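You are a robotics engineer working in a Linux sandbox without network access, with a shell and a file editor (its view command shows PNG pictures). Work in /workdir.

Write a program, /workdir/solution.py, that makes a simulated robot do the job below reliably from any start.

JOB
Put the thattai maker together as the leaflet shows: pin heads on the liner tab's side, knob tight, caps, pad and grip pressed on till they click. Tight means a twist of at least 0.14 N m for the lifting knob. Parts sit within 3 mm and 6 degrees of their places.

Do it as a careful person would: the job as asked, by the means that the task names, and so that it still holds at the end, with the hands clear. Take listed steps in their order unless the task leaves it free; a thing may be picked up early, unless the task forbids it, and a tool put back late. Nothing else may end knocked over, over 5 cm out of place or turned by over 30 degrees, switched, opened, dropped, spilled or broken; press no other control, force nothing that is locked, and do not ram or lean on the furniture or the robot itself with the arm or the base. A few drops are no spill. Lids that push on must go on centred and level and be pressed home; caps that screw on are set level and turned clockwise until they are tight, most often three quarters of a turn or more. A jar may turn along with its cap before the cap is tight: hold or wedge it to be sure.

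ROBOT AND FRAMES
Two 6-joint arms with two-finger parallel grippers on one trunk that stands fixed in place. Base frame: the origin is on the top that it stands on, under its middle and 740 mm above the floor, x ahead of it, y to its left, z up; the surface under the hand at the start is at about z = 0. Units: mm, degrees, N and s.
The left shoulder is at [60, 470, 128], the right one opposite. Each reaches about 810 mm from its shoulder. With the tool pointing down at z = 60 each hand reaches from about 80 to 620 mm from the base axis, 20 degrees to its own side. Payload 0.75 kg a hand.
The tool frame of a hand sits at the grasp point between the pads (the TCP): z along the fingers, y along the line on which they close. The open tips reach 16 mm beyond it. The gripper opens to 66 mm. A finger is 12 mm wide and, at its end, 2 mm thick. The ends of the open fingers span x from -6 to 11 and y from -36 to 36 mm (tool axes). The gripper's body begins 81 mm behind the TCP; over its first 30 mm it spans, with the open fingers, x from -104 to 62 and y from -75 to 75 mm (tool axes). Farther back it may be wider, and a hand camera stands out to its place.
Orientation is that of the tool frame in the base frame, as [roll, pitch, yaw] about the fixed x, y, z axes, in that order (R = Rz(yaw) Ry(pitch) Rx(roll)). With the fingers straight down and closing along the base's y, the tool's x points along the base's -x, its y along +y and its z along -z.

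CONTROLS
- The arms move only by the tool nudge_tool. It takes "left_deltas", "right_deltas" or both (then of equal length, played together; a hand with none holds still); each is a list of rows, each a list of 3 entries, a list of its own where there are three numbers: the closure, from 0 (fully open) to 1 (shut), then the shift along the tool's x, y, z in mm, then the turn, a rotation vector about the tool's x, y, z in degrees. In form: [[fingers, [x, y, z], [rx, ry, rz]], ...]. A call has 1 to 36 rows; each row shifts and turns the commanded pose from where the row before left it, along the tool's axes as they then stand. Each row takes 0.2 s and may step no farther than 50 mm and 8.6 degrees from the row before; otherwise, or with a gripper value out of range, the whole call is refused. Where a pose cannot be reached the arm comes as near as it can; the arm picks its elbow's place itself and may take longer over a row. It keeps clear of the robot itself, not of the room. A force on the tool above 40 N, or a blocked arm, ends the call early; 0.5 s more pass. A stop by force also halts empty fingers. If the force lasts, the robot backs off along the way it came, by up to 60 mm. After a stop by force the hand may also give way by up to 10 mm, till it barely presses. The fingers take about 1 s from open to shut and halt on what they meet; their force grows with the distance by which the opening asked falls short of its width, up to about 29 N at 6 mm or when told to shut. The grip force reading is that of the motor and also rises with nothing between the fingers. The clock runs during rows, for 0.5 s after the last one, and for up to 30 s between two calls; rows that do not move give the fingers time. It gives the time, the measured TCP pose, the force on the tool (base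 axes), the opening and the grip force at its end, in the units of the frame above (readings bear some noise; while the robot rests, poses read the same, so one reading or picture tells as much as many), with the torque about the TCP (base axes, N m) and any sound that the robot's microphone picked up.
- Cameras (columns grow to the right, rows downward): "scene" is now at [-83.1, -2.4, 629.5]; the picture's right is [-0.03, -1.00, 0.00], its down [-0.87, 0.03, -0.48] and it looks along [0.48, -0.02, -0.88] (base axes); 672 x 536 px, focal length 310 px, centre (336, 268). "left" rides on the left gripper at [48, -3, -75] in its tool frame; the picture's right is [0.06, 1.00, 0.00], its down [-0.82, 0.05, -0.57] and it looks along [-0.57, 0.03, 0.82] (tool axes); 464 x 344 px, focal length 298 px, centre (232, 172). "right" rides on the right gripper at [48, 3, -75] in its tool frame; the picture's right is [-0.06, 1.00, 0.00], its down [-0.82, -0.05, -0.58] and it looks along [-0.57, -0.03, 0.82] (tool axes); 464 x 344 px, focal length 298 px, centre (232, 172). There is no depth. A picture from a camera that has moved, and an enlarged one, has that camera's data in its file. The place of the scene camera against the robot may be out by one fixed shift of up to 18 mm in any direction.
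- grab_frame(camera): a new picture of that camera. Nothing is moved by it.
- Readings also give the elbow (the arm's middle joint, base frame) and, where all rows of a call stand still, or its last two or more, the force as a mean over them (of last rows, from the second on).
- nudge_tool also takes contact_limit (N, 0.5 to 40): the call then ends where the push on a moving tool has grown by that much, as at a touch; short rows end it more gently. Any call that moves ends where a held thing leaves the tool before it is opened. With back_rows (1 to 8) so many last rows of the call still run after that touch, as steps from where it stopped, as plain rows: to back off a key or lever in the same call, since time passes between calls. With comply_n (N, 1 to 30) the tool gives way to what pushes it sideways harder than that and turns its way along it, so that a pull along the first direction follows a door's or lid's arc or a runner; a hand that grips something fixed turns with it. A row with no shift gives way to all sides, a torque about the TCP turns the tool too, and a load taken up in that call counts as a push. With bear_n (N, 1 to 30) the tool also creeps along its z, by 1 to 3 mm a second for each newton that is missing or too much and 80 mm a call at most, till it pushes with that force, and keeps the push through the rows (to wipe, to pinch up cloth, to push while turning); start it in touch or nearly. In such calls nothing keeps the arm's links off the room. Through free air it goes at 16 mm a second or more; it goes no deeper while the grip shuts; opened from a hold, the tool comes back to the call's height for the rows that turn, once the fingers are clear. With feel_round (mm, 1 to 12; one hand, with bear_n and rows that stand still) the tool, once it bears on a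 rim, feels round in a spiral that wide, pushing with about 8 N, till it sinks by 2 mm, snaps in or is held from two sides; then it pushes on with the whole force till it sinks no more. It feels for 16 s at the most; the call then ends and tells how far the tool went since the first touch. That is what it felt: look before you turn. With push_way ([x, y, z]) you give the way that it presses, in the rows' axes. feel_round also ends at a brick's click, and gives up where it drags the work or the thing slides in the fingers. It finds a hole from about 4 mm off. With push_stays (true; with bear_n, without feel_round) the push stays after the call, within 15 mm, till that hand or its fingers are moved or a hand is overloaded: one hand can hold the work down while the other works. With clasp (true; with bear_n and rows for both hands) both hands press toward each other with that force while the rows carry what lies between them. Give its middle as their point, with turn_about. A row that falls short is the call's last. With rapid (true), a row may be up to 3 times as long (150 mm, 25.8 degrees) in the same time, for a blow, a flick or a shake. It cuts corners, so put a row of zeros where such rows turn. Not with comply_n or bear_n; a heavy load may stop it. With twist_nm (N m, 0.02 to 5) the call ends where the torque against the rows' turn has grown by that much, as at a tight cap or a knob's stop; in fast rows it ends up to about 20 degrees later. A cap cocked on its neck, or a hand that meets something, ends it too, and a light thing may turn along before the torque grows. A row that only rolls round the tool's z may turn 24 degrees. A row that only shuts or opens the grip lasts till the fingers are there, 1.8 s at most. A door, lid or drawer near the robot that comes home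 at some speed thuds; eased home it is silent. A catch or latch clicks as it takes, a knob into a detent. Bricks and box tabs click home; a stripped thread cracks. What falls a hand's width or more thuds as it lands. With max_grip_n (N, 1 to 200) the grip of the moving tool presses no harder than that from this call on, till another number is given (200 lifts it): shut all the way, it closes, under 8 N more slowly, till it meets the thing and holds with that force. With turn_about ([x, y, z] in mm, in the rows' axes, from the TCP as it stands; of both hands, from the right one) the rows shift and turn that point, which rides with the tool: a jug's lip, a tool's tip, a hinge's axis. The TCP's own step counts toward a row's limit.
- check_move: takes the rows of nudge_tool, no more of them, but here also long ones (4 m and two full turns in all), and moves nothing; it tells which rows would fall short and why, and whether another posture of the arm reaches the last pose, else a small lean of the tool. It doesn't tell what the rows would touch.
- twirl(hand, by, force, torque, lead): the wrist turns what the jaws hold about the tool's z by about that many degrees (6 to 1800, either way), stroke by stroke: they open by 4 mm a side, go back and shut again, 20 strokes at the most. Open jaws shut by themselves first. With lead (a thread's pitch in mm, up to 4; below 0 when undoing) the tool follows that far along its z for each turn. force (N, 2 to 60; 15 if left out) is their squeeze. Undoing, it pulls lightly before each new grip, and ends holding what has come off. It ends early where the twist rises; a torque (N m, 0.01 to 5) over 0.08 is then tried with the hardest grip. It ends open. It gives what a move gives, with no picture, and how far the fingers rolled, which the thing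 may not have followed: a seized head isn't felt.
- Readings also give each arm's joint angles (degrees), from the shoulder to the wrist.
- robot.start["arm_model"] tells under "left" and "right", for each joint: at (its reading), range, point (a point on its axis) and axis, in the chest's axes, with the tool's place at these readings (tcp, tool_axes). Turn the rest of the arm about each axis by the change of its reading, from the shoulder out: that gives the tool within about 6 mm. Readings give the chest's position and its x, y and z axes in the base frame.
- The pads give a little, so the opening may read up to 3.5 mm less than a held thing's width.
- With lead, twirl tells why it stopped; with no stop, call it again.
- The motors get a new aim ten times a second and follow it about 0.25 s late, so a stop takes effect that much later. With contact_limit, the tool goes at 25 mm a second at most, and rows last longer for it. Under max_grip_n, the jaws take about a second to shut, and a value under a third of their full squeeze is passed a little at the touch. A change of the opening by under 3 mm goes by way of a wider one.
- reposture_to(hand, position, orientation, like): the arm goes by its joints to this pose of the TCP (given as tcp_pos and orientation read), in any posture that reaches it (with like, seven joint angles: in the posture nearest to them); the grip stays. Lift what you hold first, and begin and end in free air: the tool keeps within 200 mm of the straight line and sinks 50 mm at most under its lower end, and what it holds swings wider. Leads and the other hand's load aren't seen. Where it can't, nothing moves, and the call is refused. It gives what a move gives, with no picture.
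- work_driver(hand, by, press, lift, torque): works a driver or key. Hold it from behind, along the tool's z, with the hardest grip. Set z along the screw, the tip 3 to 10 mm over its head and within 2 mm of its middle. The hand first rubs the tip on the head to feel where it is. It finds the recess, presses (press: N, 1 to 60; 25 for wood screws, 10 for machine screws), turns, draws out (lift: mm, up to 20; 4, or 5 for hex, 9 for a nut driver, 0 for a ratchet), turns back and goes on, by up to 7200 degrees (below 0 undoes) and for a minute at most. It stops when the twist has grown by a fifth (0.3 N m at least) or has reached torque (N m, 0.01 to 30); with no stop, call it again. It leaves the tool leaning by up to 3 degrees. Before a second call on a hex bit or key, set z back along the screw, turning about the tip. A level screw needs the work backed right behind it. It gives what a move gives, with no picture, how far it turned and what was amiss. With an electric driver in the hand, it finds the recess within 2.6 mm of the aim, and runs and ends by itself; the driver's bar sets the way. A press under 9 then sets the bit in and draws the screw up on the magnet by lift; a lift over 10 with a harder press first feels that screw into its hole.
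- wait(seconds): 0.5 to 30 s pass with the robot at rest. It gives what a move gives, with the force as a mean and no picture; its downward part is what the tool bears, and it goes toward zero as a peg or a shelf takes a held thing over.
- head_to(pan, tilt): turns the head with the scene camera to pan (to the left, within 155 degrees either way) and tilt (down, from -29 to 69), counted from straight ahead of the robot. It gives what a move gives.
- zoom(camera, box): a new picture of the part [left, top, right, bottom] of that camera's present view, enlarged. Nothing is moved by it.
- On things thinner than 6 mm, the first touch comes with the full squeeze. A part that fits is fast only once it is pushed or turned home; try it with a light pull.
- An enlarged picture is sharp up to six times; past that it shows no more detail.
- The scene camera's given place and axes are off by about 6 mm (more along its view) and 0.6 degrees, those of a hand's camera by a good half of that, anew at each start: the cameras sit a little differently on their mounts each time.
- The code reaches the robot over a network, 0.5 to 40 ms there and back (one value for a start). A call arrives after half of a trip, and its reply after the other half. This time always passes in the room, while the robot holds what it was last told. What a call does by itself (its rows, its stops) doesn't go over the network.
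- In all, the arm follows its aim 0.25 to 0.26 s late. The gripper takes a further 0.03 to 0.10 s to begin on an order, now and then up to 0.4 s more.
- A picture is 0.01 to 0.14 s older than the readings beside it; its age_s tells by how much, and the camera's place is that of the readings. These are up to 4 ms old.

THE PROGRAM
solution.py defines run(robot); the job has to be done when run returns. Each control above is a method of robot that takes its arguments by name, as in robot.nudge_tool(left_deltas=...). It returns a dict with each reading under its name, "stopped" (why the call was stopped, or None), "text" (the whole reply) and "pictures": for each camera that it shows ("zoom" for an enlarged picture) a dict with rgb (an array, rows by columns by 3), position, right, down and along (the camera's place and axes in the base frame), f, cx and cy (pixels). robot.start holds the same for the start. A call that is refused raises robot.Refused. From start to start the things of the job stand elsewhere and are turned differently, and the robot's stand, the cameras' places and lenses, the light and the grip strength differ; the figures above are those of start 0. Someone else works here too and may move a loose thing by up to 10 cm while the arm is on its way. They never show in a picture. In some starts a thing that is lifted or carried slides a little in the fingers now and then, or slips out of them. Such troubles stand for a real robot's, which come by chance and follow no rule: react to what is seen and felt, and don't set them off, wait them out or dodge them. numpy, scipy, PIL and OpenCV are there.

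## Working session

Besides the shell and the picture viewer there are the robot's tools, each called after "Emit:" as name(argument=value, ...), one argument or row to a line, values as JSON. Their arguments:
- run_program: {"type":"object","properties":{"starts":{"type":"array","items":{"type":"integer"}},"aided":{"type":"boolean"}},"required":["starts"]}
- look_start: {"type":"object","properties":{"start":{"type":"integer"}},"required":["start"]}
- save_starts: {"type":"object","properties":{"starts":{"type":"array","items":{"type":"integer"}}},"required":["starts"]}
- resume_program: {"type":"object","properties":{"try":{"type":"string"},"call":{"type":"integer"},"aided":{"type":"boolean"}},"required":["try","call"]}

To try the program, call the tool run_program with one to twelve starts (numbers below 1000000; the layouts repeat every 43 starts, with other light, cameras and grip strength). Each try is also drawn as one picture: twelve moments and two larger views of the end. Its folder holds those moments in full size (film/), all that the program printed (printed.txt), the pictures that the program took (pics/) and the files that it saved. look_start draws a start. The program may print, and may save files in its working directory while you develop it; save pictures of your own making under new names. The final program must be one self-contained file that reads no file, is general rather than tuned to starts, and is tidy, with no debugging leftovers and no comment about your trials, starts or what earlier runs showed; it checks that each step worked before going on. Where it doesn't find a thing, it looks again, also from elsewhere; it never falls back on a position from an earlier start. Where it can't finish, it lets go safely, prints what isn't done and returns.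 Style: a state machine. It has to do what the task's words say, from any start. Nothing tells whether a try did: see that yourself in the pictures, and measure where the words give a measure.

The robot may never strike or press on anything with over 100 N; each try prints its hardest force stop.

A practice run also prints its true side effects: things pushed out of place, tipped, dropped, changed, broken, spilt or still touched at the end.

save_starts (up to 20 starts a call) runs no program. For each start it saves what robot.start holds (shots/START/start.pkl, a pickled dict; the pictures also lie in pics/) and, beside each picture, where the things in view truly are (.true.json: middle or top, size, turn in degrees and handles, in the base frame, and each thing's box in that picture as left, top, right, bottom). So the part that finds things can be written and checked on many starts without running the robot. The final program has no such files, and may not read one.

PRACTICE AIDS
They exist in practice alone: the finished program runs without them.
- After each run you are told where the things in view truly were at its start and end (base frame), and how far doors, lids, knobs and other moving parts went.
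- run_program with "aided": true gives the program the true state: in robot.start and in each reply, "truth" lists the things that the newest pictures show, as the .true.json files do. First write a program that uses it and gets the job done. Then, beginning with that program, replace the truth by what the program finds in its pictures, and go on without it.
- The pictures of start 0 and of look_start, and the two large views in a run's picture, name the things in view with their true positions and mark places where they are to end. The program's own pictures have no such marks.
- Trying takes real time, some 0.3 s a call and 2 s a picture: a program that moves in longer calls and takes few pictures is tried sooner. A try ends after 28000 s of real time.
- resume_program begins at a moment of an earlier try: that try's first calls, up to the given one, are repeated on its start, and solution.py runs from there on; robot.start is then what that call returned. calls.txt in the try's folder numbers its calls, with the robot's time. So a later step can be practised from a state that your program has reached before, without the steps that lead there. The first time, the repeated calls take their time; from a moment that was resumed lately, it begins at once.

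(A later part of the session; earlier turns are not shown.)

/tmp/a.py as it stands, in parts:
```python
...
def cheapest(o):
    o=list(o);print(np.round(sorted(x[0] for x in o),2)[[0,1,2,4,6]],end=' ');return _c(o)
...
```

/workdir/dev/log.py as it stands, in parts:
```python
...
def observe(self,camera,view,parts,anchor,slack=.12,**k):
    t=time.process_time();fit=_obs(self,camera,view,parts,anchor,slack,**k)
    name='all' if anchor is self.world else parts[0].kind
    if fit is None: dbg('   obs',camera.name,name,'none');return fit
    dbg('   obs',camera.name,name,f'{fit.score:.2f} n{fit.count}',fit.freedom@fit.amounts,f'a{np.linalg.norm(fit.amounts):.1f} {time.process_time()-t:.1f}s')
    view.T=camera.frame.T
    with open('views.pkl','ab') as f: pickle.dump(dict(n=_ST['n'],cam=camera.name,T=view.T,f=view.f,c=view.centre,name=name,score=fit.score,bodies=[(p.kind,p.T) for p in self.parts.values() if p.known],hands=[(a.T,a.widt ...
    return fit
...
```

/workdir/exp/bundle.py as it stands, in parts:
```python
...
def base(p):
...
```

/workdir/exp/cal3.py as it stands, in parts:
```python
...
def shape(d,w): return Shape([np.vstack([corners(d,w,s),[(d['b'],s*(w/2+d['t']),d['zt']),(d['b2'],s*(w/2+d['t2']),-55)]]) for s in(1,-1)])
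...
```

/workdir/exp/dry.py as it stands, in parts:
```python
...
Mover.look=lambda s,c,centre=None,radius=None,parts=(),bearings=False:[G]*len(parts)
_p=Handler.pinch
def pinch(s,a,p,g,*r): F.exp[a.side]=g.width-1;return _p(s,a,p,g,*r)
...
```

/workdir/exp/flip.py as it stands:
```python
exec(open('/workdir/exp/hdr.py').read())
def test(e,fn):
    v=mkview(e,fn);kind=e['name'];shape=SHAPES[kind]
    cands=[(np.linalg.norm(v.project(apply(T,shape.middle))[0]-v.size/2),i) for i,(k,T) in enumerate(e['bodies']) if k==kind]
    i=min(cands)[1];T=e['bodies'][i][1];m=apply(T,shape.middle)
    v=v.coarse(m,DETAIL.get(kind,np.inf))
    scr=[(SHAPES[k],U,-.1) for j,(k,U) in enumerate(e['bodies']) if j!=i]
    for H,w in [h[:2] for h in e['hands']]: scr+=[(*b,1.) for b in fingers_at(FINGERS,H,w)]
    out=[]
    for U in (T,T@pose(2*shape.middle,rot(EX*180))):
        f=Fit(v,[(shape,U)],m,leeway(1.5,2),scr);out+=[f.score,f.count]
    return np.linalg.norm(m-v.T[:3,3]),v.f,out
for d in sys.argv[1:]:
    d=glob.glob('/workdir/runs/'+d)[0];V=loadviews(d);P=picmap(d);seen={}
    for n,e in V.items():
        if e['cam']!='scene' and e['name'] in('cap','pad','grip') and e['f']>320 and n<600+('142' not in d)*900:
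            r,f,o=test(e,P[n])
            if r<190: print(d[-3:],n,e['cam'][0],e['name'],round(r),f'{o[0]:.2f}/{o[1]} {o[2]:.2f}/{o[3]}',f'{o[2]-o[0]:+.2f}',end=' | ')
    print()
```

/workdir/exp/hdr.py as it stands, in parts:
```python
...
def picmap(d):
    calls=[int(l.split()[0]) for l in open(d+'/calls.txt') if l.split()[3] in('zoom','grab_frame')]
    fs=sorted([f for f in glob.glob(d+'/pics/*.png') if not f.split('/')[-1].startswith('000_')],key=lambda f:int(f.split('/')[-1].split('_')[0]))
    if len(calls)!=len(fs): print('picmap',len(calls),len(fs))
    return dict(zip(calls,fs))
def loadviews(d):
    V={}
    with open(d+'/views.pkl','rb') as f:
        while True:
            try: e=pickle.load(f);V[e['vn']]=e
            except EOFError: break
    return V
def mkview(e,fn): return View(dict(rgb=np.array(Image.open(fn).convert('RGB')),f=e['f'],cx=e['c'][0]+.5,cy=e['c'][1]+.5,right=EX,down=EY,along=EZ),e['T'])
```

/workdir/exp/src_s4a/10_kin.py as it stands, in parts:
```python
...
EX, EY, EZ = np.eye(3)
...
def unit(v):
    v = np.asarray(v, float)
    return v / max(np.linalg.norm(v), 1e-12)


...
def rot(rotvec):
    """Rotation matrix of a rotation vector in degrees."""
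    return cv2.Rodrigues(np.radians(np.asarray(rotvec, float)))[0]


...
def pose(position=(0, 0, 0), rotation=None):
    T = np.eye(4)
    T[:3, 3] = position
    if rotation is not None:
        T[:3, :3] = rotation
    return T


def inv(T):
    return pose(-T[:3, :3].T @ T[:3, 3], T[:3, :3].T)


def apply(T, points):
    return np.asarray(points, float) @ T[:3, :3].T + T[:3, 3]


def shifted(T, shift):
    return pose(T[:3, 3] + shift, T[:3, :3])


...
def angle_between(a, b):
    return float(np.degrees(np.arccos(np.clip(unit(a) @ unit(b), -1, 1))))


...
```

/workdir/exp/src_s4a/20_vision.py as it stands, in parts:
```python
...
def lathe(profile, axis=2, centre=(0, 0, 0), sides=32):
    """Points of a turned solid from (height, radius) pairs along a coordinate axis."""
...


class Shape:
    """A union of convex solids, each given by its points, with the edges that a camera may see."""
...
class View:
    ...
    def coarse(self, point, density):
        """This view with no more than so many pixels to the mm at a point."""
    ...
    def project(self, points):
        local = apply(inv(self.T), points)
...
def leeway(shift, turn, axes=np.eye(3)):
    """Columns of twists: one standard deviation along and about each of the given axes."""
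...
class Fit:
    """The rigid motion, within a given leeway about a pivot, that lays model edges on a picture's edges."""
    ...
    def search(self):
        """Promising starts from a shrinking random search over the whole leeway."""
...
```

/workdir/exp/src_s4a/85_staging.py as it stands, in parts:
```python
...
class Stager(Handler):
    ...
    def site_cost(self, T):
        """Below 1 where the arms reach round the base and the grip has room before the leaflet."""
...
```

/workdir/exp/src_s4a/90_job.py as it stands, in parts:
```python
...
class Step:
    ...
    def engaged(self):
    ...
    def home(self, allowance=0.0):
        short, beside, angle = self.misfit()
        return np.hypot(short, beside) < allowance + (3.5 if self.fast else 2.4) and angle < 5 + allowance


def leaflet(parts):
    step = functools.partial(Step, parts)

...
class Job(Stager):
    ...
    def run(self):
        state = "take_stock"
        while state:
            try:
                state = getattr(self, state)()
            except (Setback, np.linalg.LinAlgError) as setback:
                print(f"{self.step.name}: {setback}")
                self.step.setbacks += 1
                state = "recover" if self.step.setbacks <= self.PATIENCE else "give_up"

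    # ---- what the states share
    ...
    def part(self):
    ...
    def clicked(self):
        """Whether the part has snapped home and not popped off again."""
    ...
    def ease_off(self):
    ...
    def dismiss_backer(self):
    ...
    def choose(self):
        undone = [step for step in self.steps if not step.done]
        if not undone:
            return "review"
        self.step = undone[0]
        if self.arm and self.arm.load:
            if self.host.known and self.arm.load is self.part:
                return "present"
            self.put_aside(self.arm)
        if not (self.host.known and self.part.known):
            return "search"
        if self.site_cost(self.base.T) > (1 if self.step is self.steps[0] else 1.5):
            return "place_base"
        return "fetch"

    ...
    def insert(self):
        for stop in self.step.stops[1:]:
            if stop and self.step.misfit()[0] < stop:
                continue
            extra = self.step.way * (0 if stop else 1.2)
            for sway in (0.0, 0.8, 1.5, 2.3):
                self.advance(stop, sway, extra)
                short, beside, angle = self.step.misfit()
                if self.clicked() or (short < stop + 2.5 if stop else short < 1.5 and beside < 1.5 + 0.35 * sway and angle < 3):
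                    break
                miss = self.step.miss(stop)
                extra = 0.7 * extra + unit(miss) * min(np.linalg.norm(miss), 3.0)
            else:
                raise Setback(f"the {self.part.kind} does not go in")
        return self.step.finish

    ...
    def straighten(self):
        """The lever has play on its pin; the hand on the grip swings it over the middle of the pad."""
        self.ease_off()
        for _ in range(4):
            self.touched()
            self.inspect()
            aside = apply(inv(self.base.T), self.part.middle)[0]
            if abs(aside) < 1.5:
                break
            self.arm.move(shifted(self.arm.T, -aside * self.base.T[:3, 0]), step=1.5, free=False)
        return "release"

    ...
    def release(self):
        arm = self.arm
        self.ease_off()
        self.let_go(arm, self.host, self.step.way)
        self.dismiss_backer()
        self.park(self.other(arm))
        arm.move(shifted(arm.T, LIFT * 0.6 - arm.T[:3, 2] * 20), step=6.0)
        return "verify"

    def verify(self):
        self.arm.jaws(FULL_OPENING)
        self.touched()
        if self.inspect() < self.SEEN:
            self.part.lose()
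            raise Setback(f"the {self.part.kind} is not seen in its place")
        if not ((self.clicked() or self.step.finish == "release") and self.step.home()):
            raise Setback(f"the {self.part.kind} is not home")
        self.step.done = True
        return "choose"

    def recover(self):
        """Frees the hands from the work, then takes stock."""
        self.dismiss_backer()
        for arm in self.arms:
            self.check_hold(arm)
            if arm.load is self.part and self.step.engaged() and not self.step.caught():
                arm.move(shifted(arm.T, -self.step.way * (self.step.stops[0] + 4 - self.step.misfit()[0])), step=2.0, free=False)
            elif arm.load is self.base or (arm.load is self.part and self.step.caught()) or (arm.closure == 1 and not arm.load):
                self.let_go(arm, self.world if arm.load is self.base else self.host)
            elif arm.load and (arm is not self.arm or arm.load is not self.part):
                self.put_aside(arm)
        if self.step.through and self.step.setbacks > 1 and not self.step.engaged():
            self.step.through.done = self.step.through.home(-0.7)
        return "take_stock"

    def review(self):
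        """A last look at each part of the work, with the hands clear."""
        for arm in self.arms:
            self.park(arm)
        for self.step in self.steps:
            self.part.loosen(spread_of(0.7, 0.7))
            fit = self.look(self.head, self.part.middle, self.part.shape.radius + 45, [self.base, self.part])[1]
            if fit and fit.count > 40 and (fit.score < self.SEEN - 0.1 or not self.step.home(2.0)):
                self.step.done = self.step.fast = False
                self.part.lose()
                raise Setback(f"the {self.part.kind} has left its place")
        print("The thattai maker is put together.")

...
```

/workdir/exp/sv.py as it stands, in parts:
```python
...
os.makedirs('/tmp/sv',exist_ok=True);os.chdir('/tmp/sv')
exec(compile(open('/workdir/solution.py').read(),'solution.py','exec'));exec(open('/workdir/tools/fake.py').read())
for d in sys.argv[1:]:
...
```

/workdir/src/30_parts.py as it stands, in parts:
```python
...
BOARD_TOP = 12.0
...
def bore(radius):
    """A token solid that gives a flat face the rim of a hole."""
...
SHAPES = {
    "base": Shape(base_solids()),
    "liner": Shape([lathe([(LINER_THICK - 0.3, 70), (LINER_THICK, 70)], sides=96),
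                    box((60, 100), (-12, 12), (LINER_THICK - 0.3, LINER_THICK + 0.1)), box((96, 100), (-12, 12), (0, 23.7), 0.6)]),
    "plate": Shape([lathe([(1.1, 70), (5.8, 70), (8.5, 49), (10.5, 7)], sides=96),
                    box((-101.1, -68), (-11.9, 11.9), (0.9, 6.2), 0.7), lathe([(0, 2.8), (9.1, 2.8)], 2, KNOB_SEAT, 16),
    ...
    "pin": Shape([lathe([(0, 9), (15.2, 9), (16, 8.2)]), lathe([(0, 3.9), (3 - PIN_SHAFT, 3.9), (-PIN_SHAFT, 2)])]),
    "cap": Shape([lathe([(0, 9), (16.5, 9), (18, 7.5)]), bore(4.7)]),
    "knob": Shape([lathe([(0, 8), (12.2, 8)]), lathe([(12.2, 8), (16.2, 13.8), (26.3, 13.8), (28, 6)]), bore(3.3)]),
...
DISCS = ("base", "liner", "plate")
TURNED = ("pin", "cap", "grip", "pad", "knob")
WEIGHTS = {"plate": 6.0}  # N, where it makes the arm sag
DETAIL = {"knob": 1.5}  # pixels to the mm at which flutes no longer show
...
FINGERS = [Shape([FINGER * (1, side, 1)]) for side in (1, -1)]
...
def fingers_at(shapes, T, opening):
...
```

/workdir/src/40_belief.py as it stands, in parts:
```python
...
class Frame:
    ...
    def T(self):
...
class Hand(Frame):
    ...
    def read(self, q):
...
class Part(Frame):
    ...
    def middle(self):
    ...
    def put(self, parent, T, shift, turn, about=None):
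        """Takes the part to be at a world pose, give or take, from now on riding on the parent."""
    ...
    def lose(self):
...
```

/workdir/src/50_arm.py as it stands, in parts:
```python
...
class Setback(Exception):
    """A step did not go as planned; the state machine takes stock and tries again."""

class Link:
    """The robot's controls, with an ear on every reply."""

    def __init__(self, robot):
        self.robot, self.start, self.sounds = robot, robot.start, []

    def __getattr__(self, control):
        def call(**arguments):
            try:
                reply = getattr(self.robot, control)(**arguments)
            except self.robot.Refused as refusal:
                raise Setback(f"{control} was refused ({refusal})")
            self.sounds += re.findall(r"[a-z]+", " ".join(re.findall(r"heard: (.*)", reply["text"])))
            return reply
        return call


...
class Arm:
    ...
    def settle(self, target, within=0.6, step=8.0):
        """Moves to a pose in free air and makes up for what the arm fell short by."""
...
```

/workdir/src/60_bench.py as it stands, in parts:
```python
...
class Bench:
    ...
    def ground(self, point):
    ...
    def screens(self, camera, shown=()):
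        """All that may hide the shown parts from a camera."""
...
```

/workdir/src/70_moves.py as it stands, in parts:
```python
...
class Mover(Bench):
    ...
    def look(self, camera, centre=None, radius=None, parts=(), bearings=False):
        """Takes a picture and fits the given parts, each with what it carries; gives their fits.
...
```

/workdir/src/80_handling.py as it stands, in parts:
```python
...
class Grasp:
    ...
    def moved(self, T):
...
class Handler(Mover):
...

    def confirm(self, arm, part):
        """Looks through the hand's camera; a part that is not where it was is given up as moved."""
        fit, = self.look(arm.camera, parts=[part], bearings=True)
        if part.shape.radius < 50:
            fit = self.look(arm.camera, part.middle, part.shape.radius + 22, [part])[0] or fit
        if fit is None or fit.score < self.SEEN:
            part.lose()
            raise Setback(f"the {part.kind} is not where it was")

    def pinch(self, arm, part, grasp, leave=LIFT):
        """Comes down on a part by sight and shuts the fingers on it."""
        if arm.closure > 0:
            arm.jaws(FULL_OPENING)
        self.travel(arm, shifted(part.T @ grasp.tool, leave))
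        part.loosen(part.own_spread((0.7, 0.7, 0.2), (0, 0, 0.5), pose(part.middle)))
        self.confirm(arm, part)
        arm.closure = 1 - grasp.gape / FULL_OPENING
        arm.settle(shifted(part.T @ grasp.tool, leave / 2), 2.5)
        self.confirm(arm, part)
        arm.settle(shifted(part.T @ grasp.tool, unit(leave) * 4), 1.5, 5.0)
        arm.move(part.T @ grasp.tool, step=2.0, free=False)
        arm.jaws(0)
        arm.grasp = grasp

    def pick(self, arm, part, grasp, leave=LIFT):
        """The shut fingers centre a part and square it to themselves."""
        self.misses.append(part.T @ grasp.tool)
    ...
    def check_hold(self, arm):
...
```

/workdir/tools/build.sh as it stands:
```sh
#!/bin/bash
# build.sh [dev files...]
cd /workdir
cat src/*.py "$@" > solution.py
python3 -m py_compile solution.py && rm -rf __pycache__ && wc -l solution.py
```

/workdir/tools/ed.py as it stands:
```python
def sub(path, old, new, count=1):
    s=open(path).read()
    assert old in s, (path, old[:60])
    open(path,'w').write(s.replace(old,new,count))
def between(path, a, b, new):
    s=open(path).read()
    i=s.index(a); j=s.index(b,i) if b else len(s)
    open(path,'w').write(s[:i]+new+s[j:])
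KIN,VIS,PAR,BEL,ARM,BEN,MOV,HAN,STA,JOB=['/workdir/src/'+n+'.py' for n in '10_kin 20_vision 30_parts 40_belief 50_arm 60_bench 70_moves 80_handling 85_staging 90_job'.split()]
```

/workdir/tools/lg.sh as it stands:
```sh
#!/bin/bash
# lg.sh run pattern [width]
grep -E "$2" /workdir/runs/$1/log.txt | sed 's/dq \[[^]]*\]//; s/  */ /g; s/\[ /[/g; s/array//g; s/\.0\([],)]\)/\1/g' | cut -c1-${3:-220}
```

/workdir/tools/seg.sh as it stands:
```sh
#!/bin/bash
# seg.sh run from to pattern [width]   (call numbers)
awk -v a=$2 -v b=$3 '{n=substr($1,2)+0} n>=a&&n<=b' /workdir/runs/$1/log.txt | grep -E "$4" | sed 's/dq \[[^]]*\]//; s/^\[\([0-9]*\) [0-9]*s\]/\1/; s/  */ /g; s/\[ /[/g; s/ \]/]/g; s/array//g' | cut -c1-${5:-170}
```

```bash
cd /workdir && grep -n -A6 "^def bore" src/*.py | cut -c1-200; sed -n '/^class Shape/,/^class View/p' src/20_vision.py | head -60 | cut -c1-200; sed -n '/^def visible_edges/,/^def image_motion/p' src/20_vision.py
```

```text
src/30_parts.py:29:def bore(radius):
src/30_parts.py-30-    """A token solid that gives a flat face the rim of a hole."""
src/30_parts.py-31-    return lathe([(-0.02, radius), (1, radius)])
src/30_parts.py-32-
src/30_parts.py-33-
src/30_parts.py-34-SHAPES = {
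src/30_parts.py-35-    "base": Shape(base_solids()),
class Shape:
    """A union of convex solids, each given by its points, with the edges that a camera may see."""

    def __init__(self, solids):
        self.points = np.vstack(solids)
        self.middle = (self.points.min(0) + self.points.max(0)) / 2
        self.radius = np.linalg.norm(self.points - self.middle, axis=1).max()
        self.solids, edges = [], []
        for number, points in enumerate(solids):
            hull = ConvexHull(points)
            middle = (points.min(0) + points.max(0)) / 2
            self.solids.append((np.unique(np.round(hull.equations, 4), axis=0), middle,
                                np.linalg.norm(points - middle, axis=1).max()))
            face, corner = np.nonzero(hull.neighbors > np.arange(len(hull.neighbors))[:, None])
            one, other = hull.equations[face], hull.equations[hull.neighbors[face, corner]]
            a, b = (points[hull.simplices[face, (corner + k) % 3]] for k in (1, 2))
            pieces = np.ceil(np.linalg.norm(b - a, axis=1) / 6).astype(int) * ((one * other)[:, :3].sum(1) < 0.99995)
            which = np.repeat(np.arange(len(a)), pieces)
            step = (b - a)[which] / pieces[which, None]
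            begin = a[which] + step * (np.arange(len(which)) - (np.cumsum(pieces) - pieces)[which])[:, None]
            edges.append(np.c_[begin, step, one[which], other[which], np.full(len(which), number)])
        self.begin, self.step, self.one, self.other, self.owner = np.split(np.vstack(edges), [3, 6, 10, 14], axis=1)
        corners = np.vstack([self.points, self.begin])
        self.skeleton = corners[np.unique(np.floor(corners / (2 + self.radius / 25)), axis=0, return_index=True)[1]]
        self.sharp = (self.one * self.other)[:, :3].sum(1) < np.cos(np.radians(35))

    def outline(self, eye):
        """Which edge pieces are silhouettes or creases that face an eye point."""
        one, other = self.one @ np.r_[eye, 1] > 0, self.other @ np.r_[eye, 1] > 0
        return np.flatnonzero((one != other) | (one & other & self.sharp))

    def hides(self, points, eye, margin):
        """Which points the shape, grown by a margin, hides from the eye."""
        hidden = np.zeros(len(points), bool)
        rays = points - eye
        lengths = (rays ** 2).sum(1)
        for planes, middle, radius in self.solids:
            nearest = np.clip(rays @ (middle - eye) / lengths, 0, 1)[:, None] * rays + eye - middle
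            near = np.flatnonzero(~hidden & ((nearest ** 2).sum(1) < (radius + 2 * abs(margin)) ** 2))
            if len(near):
                slope = rays[near] @ planes[:, :3].T + 1e-9
                crossing = (margin - planes @ np.r_[eye, 1]) / slope
                enter = np.where(slope < 0, crossing, 0).max(1).clip(0, None)
                leave = np.where(slope > 0, crossing, 1).min(1).clip(None, 1)
                hidden[near] = enter < leave
        return hidden

    def distance(self, points, enough=25.0):
        """A lower bound of each point's distance from the shape, close up to what is enough; negative inside."""
        best = np.full(len(points), np.inf)
        for planes, middle, radius in self.solids:
            d = np.linalg.norm(points - middle, axis=1) - radius
            near = d < enough
            if near.any():
                d[near] = np.maximum(d[near], (points[near] @ planes[:, :3].T + planes[:, 3]).max(1))
            best = np.minimum(best, d)
        return best


# ---------------------------------------------------------------- pictures and model fitting
def visible_edges(view, bodies, screens=(), spacing=5.0):
    """Points, directions and owners of the visible edges of (shape, pose) bodies; screens (shape, pose, margin) hide."""
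    eye, found = view.T[:3, 3], [np.zeros((0, 8))]
    for number, (shape, T) in enumerate(bodies):
        pieces = shape.outline(apply(inv(T), eye))
        begin, step = apply(T, shape.begin[pieces]), shape.step[pieces] @ T[:3, :3].T
        (a, near), (b, far) = view.project(begin), view.project(begin + step)
        length = np.linalg.norm(b - a, axis=1) * ((np.minimum(near, far) > 20) & (view.contains(a) | view.contains(b)))
        ends = np.cumsum(length)
        marks = np.arange(spacing / 2, ends[-1], spacing)
        i = np.searchsorted(ends, marks)
        points = begin[i] + step[i] * (1 - (ends[i] - marks) / length[i])[:, None]
        found.append(np.c_[points, step[i] / np.linalg.norm(step[i], axis=1)[:, None], np.full(len(i), number),
                           shape.owner[pieces[i]]])
    found = np.vstack(found)
    found = found[view.contains(view.project(found[:, :3])[0])]
    for shape, T, margin in list(screens) + [(shape, T, -0.08) for shape, T in bodies]:
        back = inv(T)
        found = found[~shape.hides(apply(back, found[:, :3]), apply(back, eye), margin)]
    return found[:, :3], found[:, 3:6], found[:, 6:].astype(int)


def image_motion(view, points, directions, pivot):
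```

```bash
cd /workdir && cat > exp/hole.py <<'E'
exec(open('/workdir/exp/hdr.py').read())
R={}
for d in sorted(glob.glob('/workdir/runs/02[367]_start*')):
    try: V=loadviews(d);P=picmap(d)
    except Exception as x: continue
    for n,e in V.items():
        if e['cam']=='scene' or e['name'] not in('cap','pad','grip') or e['f']<320 or n not in P: continue
        kind=e['name'];shape=SHAPES[kind];v=mkview(e,P[n])
        i=min((np.linalg.norm(v.project(apply(T,shape.middle))[0]-v.size/2),i) for i,(k,T) in enumerate(e['bodies']) if k==kind)[1];T=e['bodies'][i][1]
        eye=apply(inv(T),v.T[:3,3]);L=2*shape.middle[2];hole=eye[2]<L/2;z=0 if hole else L
        c=abs(unit(eye-EZ*z)[2])
        if np.linalg.norm(eye)>190 or e['score']<.55: continue
        a=np.radians(np.arange(0,360,20));vals=[]
        for rs in ((.8,1.8,2.8),(6.3,6.8) if kind!='grip' else (7.3,7.6)):
            X=apply(T,np.vstack([np.c_[r*np.cos(a),r*np.sin(a),0*a+z] for r in rs]));p=np.rint(v.project(X)[0]).astype(int)
            p=np.clip(p,0,v.size-1).astype(int);vals.append(np.median(v.rgb[p[:,1],p[:,0]].max(1)))
        lab='hole' if hole else 'shut'
        if '142' in d and n>565: lab='HOLE142'
        R.setdefault((kind,lab,'cos>.3' if c>.3 else 'flat'),[]).append((vals[0]/vals[1],d[-3:],n,c))
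for k,r in sorted(R.items()):
    r.sort();x=np.array([a[0] for a in r]);print(k,len(r),np.percentile(x,[0,5,50,95,100]),[(a[1],a[2],round(a[3],2)) for a in (r[:2] if k[1]=='shut' else r[-2:])])
print([(a[2],round(a[0],2),round(a[3],2)) for k,r in R.items() if k[1]=='HOLE142' for a in r if a[2]<600])
E
python3 exp/hole.py 2>&1 | sed 's/np.float64//g'
```

```text
('cap', 'HOLE142', 'cos>.3') 29 [0.37 0.42 0.48 0.95 1.35] [('142', 977, (0.54)), ('142', 569, (0.53))]
('cap', 'shut', 'cos>.3') 250 [0.6  0.98 1.01 1.04 1.06] [('129', 539, (0.66)), ('t15', 568, (0.65))]
('grip', 'shut', 'flat') 61 [0.88 0.97 1.01 1.14 1.17] [('147', 711, (0.02)), ('129', 595, (0.09))]
('pad', 'hole', 'cos>.3') 6 [0.38 0.39 0.53 1.04 1.05] [('rt2', 423, (0.82)), ('t50', 524, (0.34))]
('pad', 'hole', 'flat') 2 [0.79 0.8  0.93 1.06 1.07] [('t50', 541, (0.28)), ('t50', 521, (0.26))]
('pad', 'shut', 'cos>.3') 143 [0.5  0.94 1.   1.11 1.31] [('rt7', 496, (0.79)), ('rt7', 441, (0.76))]
('pad', 'shut', 'flat') 5 [0.92 0.92 1.01 1.01 1.01] [('rt7', 451, (0.06)), ('rt7', 471, (0.08))]
[(590, (0.5), (0.69)), (583, (0.53), (0.68)), (594, (0.53), (0.68)), (572, (0.86), (0.61)), (569, (1.35), (0.53))]
```

```bash
cd /workdir && cat > exp/flip2.py <<'E'
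sys_argv=__import__('sys').argv;sys_argv[1:]=[]
exec(open('/workdir/exp/flip.py').read())
D={k:(lambda d:(loadviews(d),picmap(d)))(glob.glob('/workdir/runs/'+k)[0]) for k in('027_start142','023_start2')}
for r in (4.2,4.7,5.4,5.7,6.0,6.3):
    SHAPES['cap']=Shape([lathe([(0, 9), (16.5, 9), (18, 7.5)]), bore(r)]);SHAPES['pad']=Shape([lathe([(0, 11), (12.7, 11), (14, 10)]), bore(r-.5)])
    row=[]
    for k,ns in (('027_start142',(569,572,583,590,189,192,202)),('023_start2',(403,406,428,431,451,454))):
        V,P=D[k]
        for n in ns: o=test(V[n],P[n])[2];row.append(f'{o[2]-o[0]:+.2f}')
        row.append('|')
    print(r,*row)
E
python3 exp/flip2.py; python3 tools/show.py '027_start142' 569 572 -c 2 -s 0.8
```

```text
4.2 -0.02 -0.01 +0.05 +0.05 -0.19 -0.17 -0.18 | -0.26 -0.22 -0.22 -0.19 -0.10 -0.09 |
4.7 +0.01 -0.01 +0.07 +0.08 -0.20 -0.18 -0.20 | -0.41 -0.35 -0.24 -0.20 -0.12 -0.12 |
5.4 +0.13 +0.13 +0.24 +0.25 -0.23 -0.21 -0.23 | -0.23 -0.20 -0.21 -0.14 -0.15 -0.14 |
5.7 +0.08 +0.10 +0.15 +0.16 -0.21 -0.22 -0.25 | -0.38 -0.32 -0.24 -0.21 -0.15 -0.15 |
6.0 +0.03 +0.01 +0.03 +0.03 -0.19 -0.21 -0.25 | -0.37 -0.32 -0.23 -0.14 -0.17 -0.16 |
6.3 -0.05 -0.06 -0.03 -0.04 -0.17 -0.19 -0.25 | -0.20 -0.18 -0.20 -0.13 -0.18 -0.17 |
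```

View /workdir/pics/m.png

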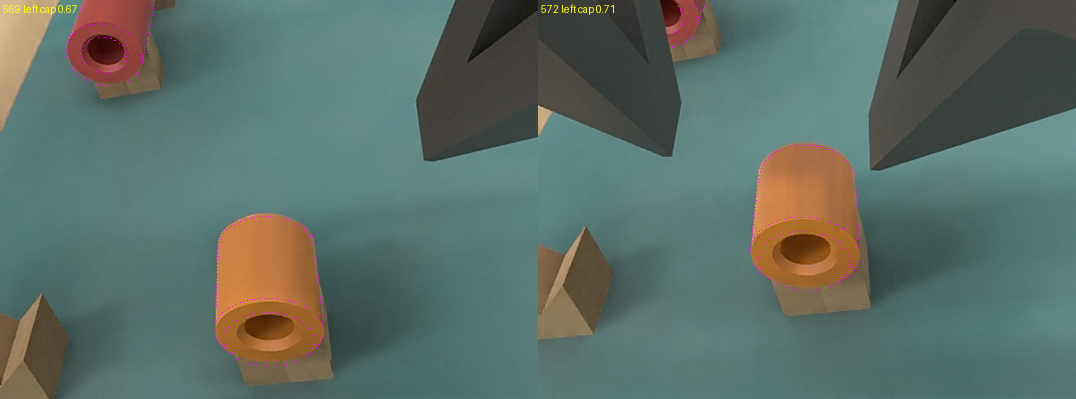

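```bash
cd /workdir && python3 - <<'E'
import glob,re,numpy as np
R={}
for d in sorted(glob.glob('runs/02[367]_start*')):
    if '142' in d: continue
    last=None
    for l in open(d+'/log.txt'):
        m=re.search(r'INS (.*?) \((.*?)\) seen (\S+) \[(.*?)\]',l)
        if m: last=m
        k=re.search(r'===== (back_up|press|screw|release) (.*)',l)
        if k and last and state=='insert': R.setdefault(k[2].split()[-1],[]).append([float(x) for x in last[4].split()])
        k=re.search(r'DONE (.*?) \[(.*?)\]',l)
        if k: R.setdefault('done '+k[1].split()[-1],[]).append([float(x) for x in k[2].split()])
        k=re.search(r'===== (\w+)',l)
        if k: state=k[1]
for k,v in R.items():
    v=np.array(v);print(k,len(v),*[np.percentile(v[:,i],[0,50,90,100]).round(1) for i in range(3)])
E
for d in runs/02[67]_start*; do echo -n "${d##*start}: "; grep ROLL $d/log.txt | tail -4 | sed 's/.*lag//; s/tq//' | tr '\n' ';'; echo; done; tools/seg.sh 027_start143 0 2000 'review|SETBACK' 200 | head -5
```

```text
liner 22 [-1.1  0.   0.7  0.8] [0.2 0.8 1.2 1.5] [0.1 0.3 0.5 2. ]
done liner 21 [-0.2  0.3  0.7  0.7] [0.1 0.8 1.1 1.5] [0.1 0.2 0.4 0.6]
plate 21 [-0.9 -0.1  0.5  1.2] [0.5 0.8 1.1 1.5] [0.1 0.3 0.4 0.5]
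done plate 21 [-0.8 -0.4  0.1  0.5] [0.1 0.7 1.1 1.2] [0.2 0.4 0.6 0.8]
pin 40 [-0.6 -0.1  0.4  1. ] [0.1 0.5 0.8 1.2] [0.1 0.3 0.6 0.8]
done pin 40 [-0.4 -0.2  0.1  1.1] [0.1 0.4 0.7 0.9] [0.  0.5 0.8 1.1]
cap 40 [3.1 5.4 6.3 6.6] [0.2 0.8 1.4 1.9] [0.  0.4 0.5 0.7]
done cap 40 [-0.4  0.3  0.8  1.6] [0.1 0.5 0.9 1.1] [0.1 0.4 0.7 1. ]
knob 20 [5.2 5.8 5.9 6.3] [0.2 0.4 0.7 2. ] [0.  0.5 1.1 4.1]
done knob 20 [-1.1 -0.1  0.1  0.3] [0.1 0.4 1.1 2.8] [0.  0.3 0.6 0.8]
pad 19 [0.9 3.1 6.  6.5] [0.2 0.4 0.8 1. ] [0.1 0.3 0.5 0.8]
done pad 19 [-0.6  0.2  0.4  0.6] [0.1 0.4 0.6 0.8] [0.  0.4 0.5 0.8]
lever 22 [-2.   0.4  1.   1.2] [0.2 0.7 1.1 1.2] [0.2 0.7 1.  3. ]
done lever 19 [-2.1  0.   1.1  1.4] [0.1 0.7 1.4 1.6] [0.4 0.8 1.2 2.1]
grip 19 [4.3 6.7 7.7 8.1] [0.2 0.6 0.9 1.3] [0.1 0.3 0.7 1.1]
done grip 19 [-1.   0.5  0.9  1.4] [0.2 0.9 2.2 2.6] [0.1 0.7 1.4 2.5]
10:  1.98  0.26; 2.12  0.26; 2.31  0.28; 2.16  0.36;
15:  1.56  0.22; 1.85  0.27; 1.83  0.26; 2.0  0.28;
33: 
50:  1.82  0.21; 2.21  0.25; 1.91  0.24; 2.14  0.34;
72:  0.58  0.21; 1.16  0.32; 0.8  0.26; 1.07  0.29;
9:  1.56  0.18; 1.93  0.3; 1.93  0.31; 1.7  0.24;
129:  1.52  0.25; 1.34  0.27; 1.25  0.26; 1.43  0.32;
132:  1.5  0.23; 2.12  0.3; 1.47  0.26; 2.19  0.32;
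134:  2.45  0.22; 3.09  0.27; 2.41  0.26; 2.95  0.3;
135:  2.13  0.26; 2.24  0.26; 1.94  0.29; 1.85  0.27;
137:  1.3  0.23; 1.68  0.32; 1.37  0.25; 1.55  0.32;
140:  1.56  0.25; 1.05  0.25; 1.85  0.27; 1.65  0.31;
141: 
142:  2.4  0.27; 2.01  0.25; 2.28  0.25; 2.25  0.32;
143:  1.21  0.2; 1.36  0.3; 1.51  0.3; 1.29  0.25;
146:  2.02  0.24; 1.82  0.23; 2.12  0.32; 2.12  0.29;
147:  1.55  0.24; 1.79  0.27; 1.72  0.27; 1.97  0.3;
162:  1.11  0.22; 1.07  0.23; 1.56  0.3; 1.33  0.29;
263 SETBACK knob regrasp the knob is not where it was @ relay lay_down confirm
632 SETBACK high cap fetch there is no clear way for the left arm @ pick pinch travel
759 ===== review grip
762 SETBACK liner review the liner has left its place @ 
797 SETBACK liner verify the liner is not home @ 
```

```bash
cd /workdir && cat > /tmp/e2.py <<'E'
import sys;sys.path.insert(0,'/workdir/tools')
from ed import *
sub(PAR,"bore(4.7)","bore(5.45)")
sub(HAN,'''    def pinch(self, arm''','''    def check_ends(self, arm, part):
        """From afar, a part that differs only by the hole in one end may have been taken end for end."""
        view = arm.camera.view(part.middle, part.shape.radius + 22)
        if view:
            view, turned = view.coarse(part.middle, DETAIL.get(part.kind, np.inf)), part.T @ pose(2 * part.shape.middle, rot(EX * 180))
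            fits = [Fit(view, [(part.shape, T)], part.middle, leeway(1.5, 2), self.screens(arm.camera, [part])) for T in (part.T, turned)]
            if fits[1].merit > fits[0].merit + 0.05:
                part.put(part.parent, fits[1].motion @ turned, 1.5, 2)
                raise Setback(f"the {part.kind} lies the other way round")

    def pinch(self, arm''')
sub(HAN,'''        self.confirm(arm, part)
        arm.settle(shifted(part.T @ grasp.tool, unit(leave) * 4)''','''        self.confirm(arm, part)
        if part.kind in ("cap", "pad") and part.parent is self.world:
            self.check_ends(arm, part)
        arm.settle(shifted(part.T @ grasp.tool, unit(leave) * 4)''')
sub(JOB,'''        self.dismiss_backer()
        for arm in self.arms:
            self.check_hold(arm)''','''        self.ease_off()
        self.dismiss_backer()
        for arm in self.arms:
            self.check_hold(arm)''')
sub(JOB,"elif arm.load and (arm is not self.arm or arm.load is not self.part):","elif arm.load and (arm is not self.arm or arm.load is not self.part):")
sub(JOB,'''        if self.site_cost(self.base.T) > (1 if''','''        self.step.fast = self.step.fast and self.step.engaged()
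        if self.step.finished():
            self.part.put(self.host, self.part.T, 1.0, 1.5)
            self.step.done = True
            return "choose"
        if self.site_cost(self.base.T) > (1 if''')
sub(JOB,'''angle < 5 + allowance
''','''angle < 5 + allowance

    def finished(self):
        return (self.fast or self.finish == "release") and self.home()
''')
sub(JOB,'''        if not ((self.clicked() or self.step.finish == "release") and self.step.home()):''','''        self.clicked()
        if not self.step.finished():''')
sub(JOB,'''        """A last look at each part of the work, with the hands clear."""''','''        """A last look, with the hands clear, at the parts that can come off; they hold all others captive."""''')
sub(JOB,"        for self.step in self.steps:\n","        for self.step in [step for step in self.steps if step.fast]:\n")
sub(JOB,"self.step.done = self.step.fast = False","self.step.done = False")
sub(JOB,'''                if self.clicked() or (short < stop + 2.5 if stop else short < 1.5 and beside < 1.5 + 0.35 * sway and angle < 3):
''','''                lined_up = stop > self.step.stops[-1] or (beside < 1.5 + 0.35 * sway and angle < 3 + sway)
                if self.clicked() or (short < stop + (2.5 if stop else 1.5) and lined_up):
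''')
E
python3 /tmp/e2.py; tools/seg.sh 027_start143 236 290 '=====|SETBACK|PINCH|LAID|SURVEY|obs.*knob' 250; tools/lg.sh 027_start132 'SETBACK' 200;  grep -h ROLL runs/027_start1[34]?/log.txt | awk '{print $NF}' | sort -n | awk '{a[NR]=$1} END{print a[int(NR*.1)],a[int(NR*.3)],a[int(NR*.5)]}'
```

```text
237 ===== verify low cap
240 ===== fetch knob
240 ===== regrasp knob
243 obs left knob 0.56 n55 [-1.74 -0.7 1.98 -0.25 0.07 0.23] a0.7 0.1s
244 obs left knob 0.55 n55 [-0.58 -0.14 0.88 0.05 -0.43 -0.03] a0.4 0.1s
246 obs left knob 0.64 n54 [-4.56 -2.05 1.89 -0.17 0.3 -0.25] a1.1 0.1s
247 obs left knob 0.64 n52 [-0.96 -0.25 1.05 -0.28 0.4 -0.23] a0.7 0.0s
250 PINCH left knob [269.5 114.5 29.1] tilt 59 hd -163 w 27.4 q [72. 10. 122. -49. 37. 140.] tilt 31 off [0.4 -0.2 0.]
254 obs left knob 0.50 n38 [-0.79 -0.57 -0.35 0.02 -0.46 0.08] a0.6 0.1s
255 obs scene knob 0.31 n45 [-1.59 0.43 -1.15 -0.02 1.03 -0.25] a0.5 0.1s
262 obs left knob 0.46 n44 [-0.08 0.33 0.18 -0.14 0.05 0.01] a0.3 0.1s
263 obs left knob 0.25 n44 [-0.03 0.16 0.04 -0.04 0.03 -0.02] a0.3 0.1s
263 SETBACK knob regrasp the knob is not where it was @ relay lay_down confirm
263 ===== recover knob
263 ===== take_stock knob
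269 obs scene knob 0.79 n70 [-0.97 -0.39 1.55 -0.09 -0.04 0.11] a0.2 0.0s
269 SURVEY missing [] leaflet True [509. 68. 18.] base [275.9 -13.4 49.1] yaw -87.8 tilt 0.0 pad [106.9 174.5 6.3] tilt 20 hd -133 knob [309.8 149.6 24.6] tilt 70 hd 8 3s
269 ===== fetch knob
269 ===== regrasp knob
273 obs left knob 0.72 n56 [0.55 0.14 0.17 0.29 -0.68 -0.03] a0.4 0.1s
274 obs left knob 0.77 n56 [0.23 0.08 0.44 -0.29 -0.17 -0.13] a0.3 0.0s
276 obs left knob 0.74 n53 [0.24 0.09 -0.01 0. 0.02 0.09] a0.4 0.0s
277 obs left knob 0.82 n52 [0.23 0.05 0.12 0.23 -0.09 0.13] a0.3 0.0s
281 PINCH left knob [310. 149.6 24.5] tilt 69 hd 8 w 26.5 q [43. 29. 88. 12. 81. -138.] tilt 24 off [0.3 0.5 -0.9]
286 obs left knob 0.77 n41 [0.07 0.06 -0.11 -2.65 1.73 -0.13] a0.6 0.0s
287 obs scene knob 0.77 n46 [-0.96 0.15 -1.24 2.84 -1.62 -0.05] a1.0 0.1s
[330 592s] SETBACK knob fetch the knob is not where it was @ pick pinch confirm
-0.01 0.02 0.04
```

```bash
cd /workdir && python3 tools/show.py '027_start143' 244 247 254 263 -c 4 -s 0.7; tools/seg.sh 027_start132 318 345 'SETBACK|PINCH|LAID|SURVEY|obs.*knob' 250; tools/lg.sh 027_start132 SURVEY 250 | head -2; cp pics/m.png pics/m1.png;  python3 tools/show.py '027_start132' 327 329 330 -c 4 -s 0.7; python3 -c "
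from PIL import Image
a,b=Image.open('pics/m1.png'),Image.open('pics/m.png');c=Image.new('RGB',(a.width,a.height+b.height));c.paste(a,(0,0));c.paste(b,(0,a.height));c.save('pics/m.png')"
```

```text
329 obs left knob 0.00 n50 [-0.01 -0.01 -0. -0. 0. 0.] a0.0 0.1s
330 obs left knob 0.00 n50 [-0. -0.01 0. -0. 0. 0.] a0.0 0.1s
330 SETBACK knob fetch the knob is not where it was @ pick pinch confirm
335 obs scene knob 0.82 n62 [-0.49 -0.94 2.03 -0.01 -0.01 -0.16] a0.3 0.0s
335 SURVEY missing [] leaflet True [441. -63. 6.] base [240. 1.3 49.1] yaw -90.2 tilt 0.0 pad [209.7 320.9 18.9] tilt 0 hd 81 knob [58.8 289. 14.] tilt 0 hd 150 2s
344 obs left knob 0.83 n56 [0.25 -0.04 0.56 -0. 0.05 -0.08] a0.3 0.1s
345 obs left knob 0.83 n56 [0.23 -0.14 0.52 -0.01 0.05 -0.05] a0.3 0.0s
[20 16s] SURVEY missing [] leaflet True [441. -63. 6.] base [186.6 -64.2 49. ] yaw -84.3 tilt 0.0 pad [175.6 61.1 19. ] tilt 0 hd -15 knob [54.3 206.8 14. ] tilt 0 hd 66 36s
[99 182s] SURVEY missing [] leaflet True [441. -63. 6.] base [187.1 -64.5 49. ] yaw -84.3 tilt 0.0 pad [209.8 320.9 19. ] tilt 0 hd 88 knob [54.7 206.5 14. ] tilt 0 hd 83 3s
```

View /workdir/pics/m.png

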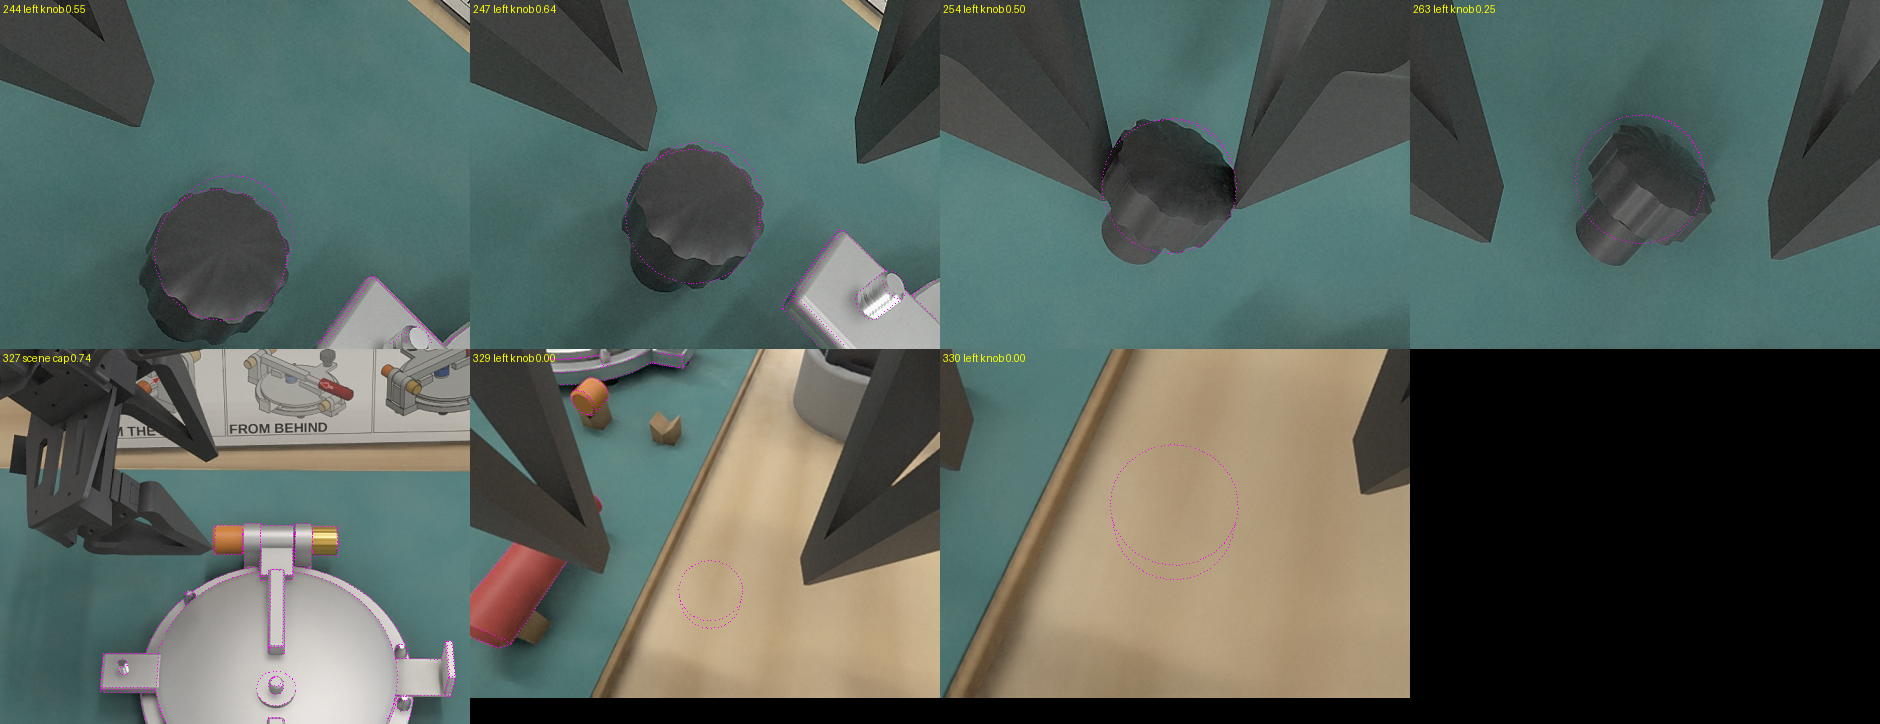

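```bash
cd /workdir && cat > /tmp/e3.py <<'E'
import sys;sys.path.insert(0,'/workdir/tools')
from ed import *
between(HAN,'    def confirm(self, arm','    def pinch(self, arm','''    def confirm(self, arm, part):
        """Looks through the hand's camera; a part that is not where it was is given up as moved."""
        fit, = self.look(arm.camera, parts=[part], bearings=True)
        view = arm.camera.view(part.middle, part.shape.radius + 22) if part.kind in TURNED else None
        if view:
            fit = self.observe(arm.camera, view, [part], part) or fit
            if part.parent is self.world and part.kind in STUBBY:
                self.reconsider(arm.camera, view.coarse(part.middle, DETAIL.get(part.kind, np.inf)), part)
        if fit is None or fit.score < self.SEEN:
            part.lose()
            raise Setback(f"the {part.kind} is not where it was")

    def reconsider(self, camera, view, part):
        """From afar, a stubby part may have been taken end for end, or to lie where it stands."""
        view.T, over = camera.frame.T, pose(2 * part.shape.middle, rot(EX * 180))
        standing, trials = pose((*part.middle[:2], self.ground(part.middle))), []
        for T in (part.T, part.T @ over, standing, standing @ over):
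            fit = Fit(view, [(part.shape, T)], part.middle, leeway(2.5, 1.5), self.screens(camera, [part]))
            other_way = angle_between(T[:3, 2], part.T[:3, 2]) > 12
            trials.append((0.05 * other_way - fit.merit, other_way and fit.score > self.SURE, fit.motion @ T))
        _, other_way, T = cheapest(trials) or (0, False, None)
        if other_way:
            part.put(self.world, T, 1.5, 2)
            raise Misjudged(f"the {part.kind} lies otherwise than it seemed")

''')
sub(HAN,'''        if part.kind in ("cap", "pad") and part.parent is self.world:
            self.check_ends(arm, part)
''','')
sub(PAR,'TURNED = ("pin", "cap", "grip", "pad", "knob")','STUBBY = ("cap", "pad", "knob")\nTURNED = ("pin", "grip", *STUBBY)')
sub(ARM,'''

class Link:''','''

class Misjudged(Setback):
    """A closer look has put the belief right; the step is planned anew at once."""


class Link:''')
sub(JOB,'''                state = "recover" if self.step.setbacks <= self.PATIENCE else "give_up"
''','''                state = "give_up" if self.step.setbacks > self.PATIENCE else "choose" if isinstance(setback, Misjudged) else "recover"
''')
E
python3 /tmp/e3.py; tools/build.sh dev/log.py dev/job.py; cat > exp/flip3.py <<'E'
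exec(open('/workdir/exp/hdr.py').read())
R={}
for d in sorted(sum((glob.glob('/workdir/runs/'+a) for a in sys.argv[1:]),[])):
    V=loadviews(d);P=picmap(d)
    for n,e in V.items():
        if e['cam']=='scene' or e['name'] not in STUBBY or e['f']<320: continue
        v=mkview(e,P[n]);kind=e['name'];shape=SHAPES[kind]
        i=min((np.linalg.norm(v.project(apply(T,shape.middle))[0]-v.size/2),i) for i,(k,T) in enumerate(e['bodies']) if k==kind)[1];T=e['bodies'][i][1];m=apply(T,shape.middle)
        if m[2]>34 or np.linalg.norm(m-v.T[:3,3])>190 or min(np.linalg.norm(H[:3,3]-m) for H,w in e['hands'])<25: continue
        v=v.coarse(m,DETAIL.get(kind,np.inf))
        scr=[(SHAPES[k],U,-.1) for j,(k,U) in enumerate(e['bodies']) if j!=i]
        for H,w in e['hands']: scr+=[(*b,1.) for b in fingers_at(FINGERS,H,w)]
        g=BOARD_TOP if apply(T,shape.points)[:,2].min()>6 else 0
        over=pose(2*shape.middle,rot(EX*180));S=pose((*m[:2],g));a=[-9,-9]
        for U in (T,T@over,S,S@over):
            f=Fit(v,[(shape,U)],m,leeway(2.5,1.5),scr);o=int(angle_between(U[:3,2],T[:3,2])>12);a[o]=max(a[o],f.merit)
        R.setdefault(kind,[]).append((round(a[1]-a[0],2),round(a[1],2),d[-3:],n))
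for k,r in R.items(): r.sort();print(k,len(r),r[len(r)//2][0],r[-9:])
E
(python3 exp/flip3.py '027_start1[46]*' '023_start[27]' '026_start[57]*' | sed 's/np.float64//g') & for n in 12 33 8; do python3 exp/dry.py $n; done; wait
```

```text
2175 solution.py
12 179s cpu4 slid1 laid0 CRASH AttributeError("'Fake' object has no attribute 'zoom'")
33 136s cpu3 slid0 laid0 CRASH AttributeError("'Fake' object has no attribute 'zoom'")
8 178s cpu5 slid1 laid0 CRASH AttributeError("'Fake' object has no attribute 'zoom'")
cap 41 -0.19 [((-0.17), (0.74), '140', 195), ((-0.16), (0.67), '147', 581), ((-0.15), (0.7), '147', 578), ((-0.15), (0.72), '162', 556), ((-0.15), (0.77), '146', 563), ((-0.13), (0.68), '140', 556), ((0.1), (0.88), '142', 977), ((0.14), (0.86), '142', 569), ((0.14), (0.88), '142', 572)]
knob 32 -0.41 [((-0.32), (0.29), 't72', 289), ((-0.3), (0.27), '147', 251), ((-0.3), (0.3), 't72', 309), ((-0.29), (0.42), '143', 274), ((-0.28), (0.26), '142', 242), ((-0.22), (0.24), '142', 245), ((-0.02), (0.37), '143', 263), ((0.05), (0.58), '143', 244), ((0.06), (0.69), '143', 247)]
pad 36 -0.12 [((-0.05), (0.72), '162', 419), ((-0.03), (0.72), '146', 434), ((-0.02), (0.81), 't50', 557), ((-0.01), (0.79), 'rt7', 441), ((-0.01), (0.82), 'rt7', 496), ((-0.0), (0.78), 'rt7', 461), ((-0.0), (0.82), 'rt7', 481), ((0.29), (0.81), '143', 484), ((0.31), (0.82), '143', 481)]
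```

```bash
cd /workdir && sed -i 's/leeway(2.5,1.5)/leeway(4,1.5)/' exp/flip3.py && sed -i 's/leeway(2.5, 1.5)/leeway(4, 1.5)/' src/80_handling.py && sed -i 's/^_p=Handler.pinch/Handler.confirm=lambda s,a,p:None\n_p=Handler.pinch/' exp/dry.py && tools/build.sh dev/log.py dev/job.py; python3 exp/flip3.py '027_start143' '023_start7' | sed 's/np.float64//g' | cut -c1-20,200-; seq 0 42 | xargs -P2 -n1 python3 exp/dry.py | sort -n | sed 's/ cpu[0-9]*//' | tr '\n' ';'
```

```text
2175 solution.py
cap 6 -0.2 [((-0.21)
knob 10 -0.3 [((-0.4(-0.02), (0.36), '143', 263), ((0.09), (0.71), '143', 247), ((0.17), (0.7), '143', 244)]
pad 8 -0.0 [((-0.17)3), (0.83), '143', 484), ((0.31), (0.83), '143', 481)]
0 1013s slid1 laid0 OK;1 1038s slid1 laid1 OK;2 1060s slid0 laid2 OK;3 1051s slid2 laid1 OK;4 1039s slid1 laid1 OK;5 1011s slid1 laid0 OK;6 1053s slid2 laid0 OK;7 1094s slid0 laid3 OK;8 1050s slid1 laid1 OK;9 1050s slid2 laid1 OK;10 1039s slid1 laid1 OK;11 1009s slid1 laid0 OK;12 1027s slid1 laid1 OK;13 987s slid0 laid0 OK;14 1004s slid1 laid0 OK;15 999s slid1 laid0 OK;16 999s slid1 laid0 OK;17 1012s slid1 laid0 OK;18 1001s slid1 laid0 OK;19 1001s slid1 laid0 OK;20 1008s slid1 laid0 OK;21 1005s slid0 laid1 OK;22 1001s slid1 laid0 OK;23 1041s slid0 laid2 OK;24 1015s slid1 laid0 OK;25 1097s slid1 laid2 OK;26 1046s slid2 laid1 OK;27 969s slid0 laid0 OK;28 1015s slid1 laid0 OK;29 1077s slid1 laid2 OK;30 1135s slid3 laid2 OK;31 1011s slid1 laid0 OK;32 1041s slid1 laid1 OK;33 962s slid0 laid0 OK;34 1033s slid0 laid1 OK;35 1114s slid1 laid3 OK;36 1002s slid1 laid0 OK;37 964s slid0 laid0 OK;38 1073s slid2 laid1 OK;39 994s slid1 laid0 OK;40 992s slid1 laid0 OK;41 1018s slid0 laid1 OK;42 1012s slid1 laid0 OK;
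```

```bash
cd /workdir && cp -r src exp/src_s5a
```

```text
(no output)
```

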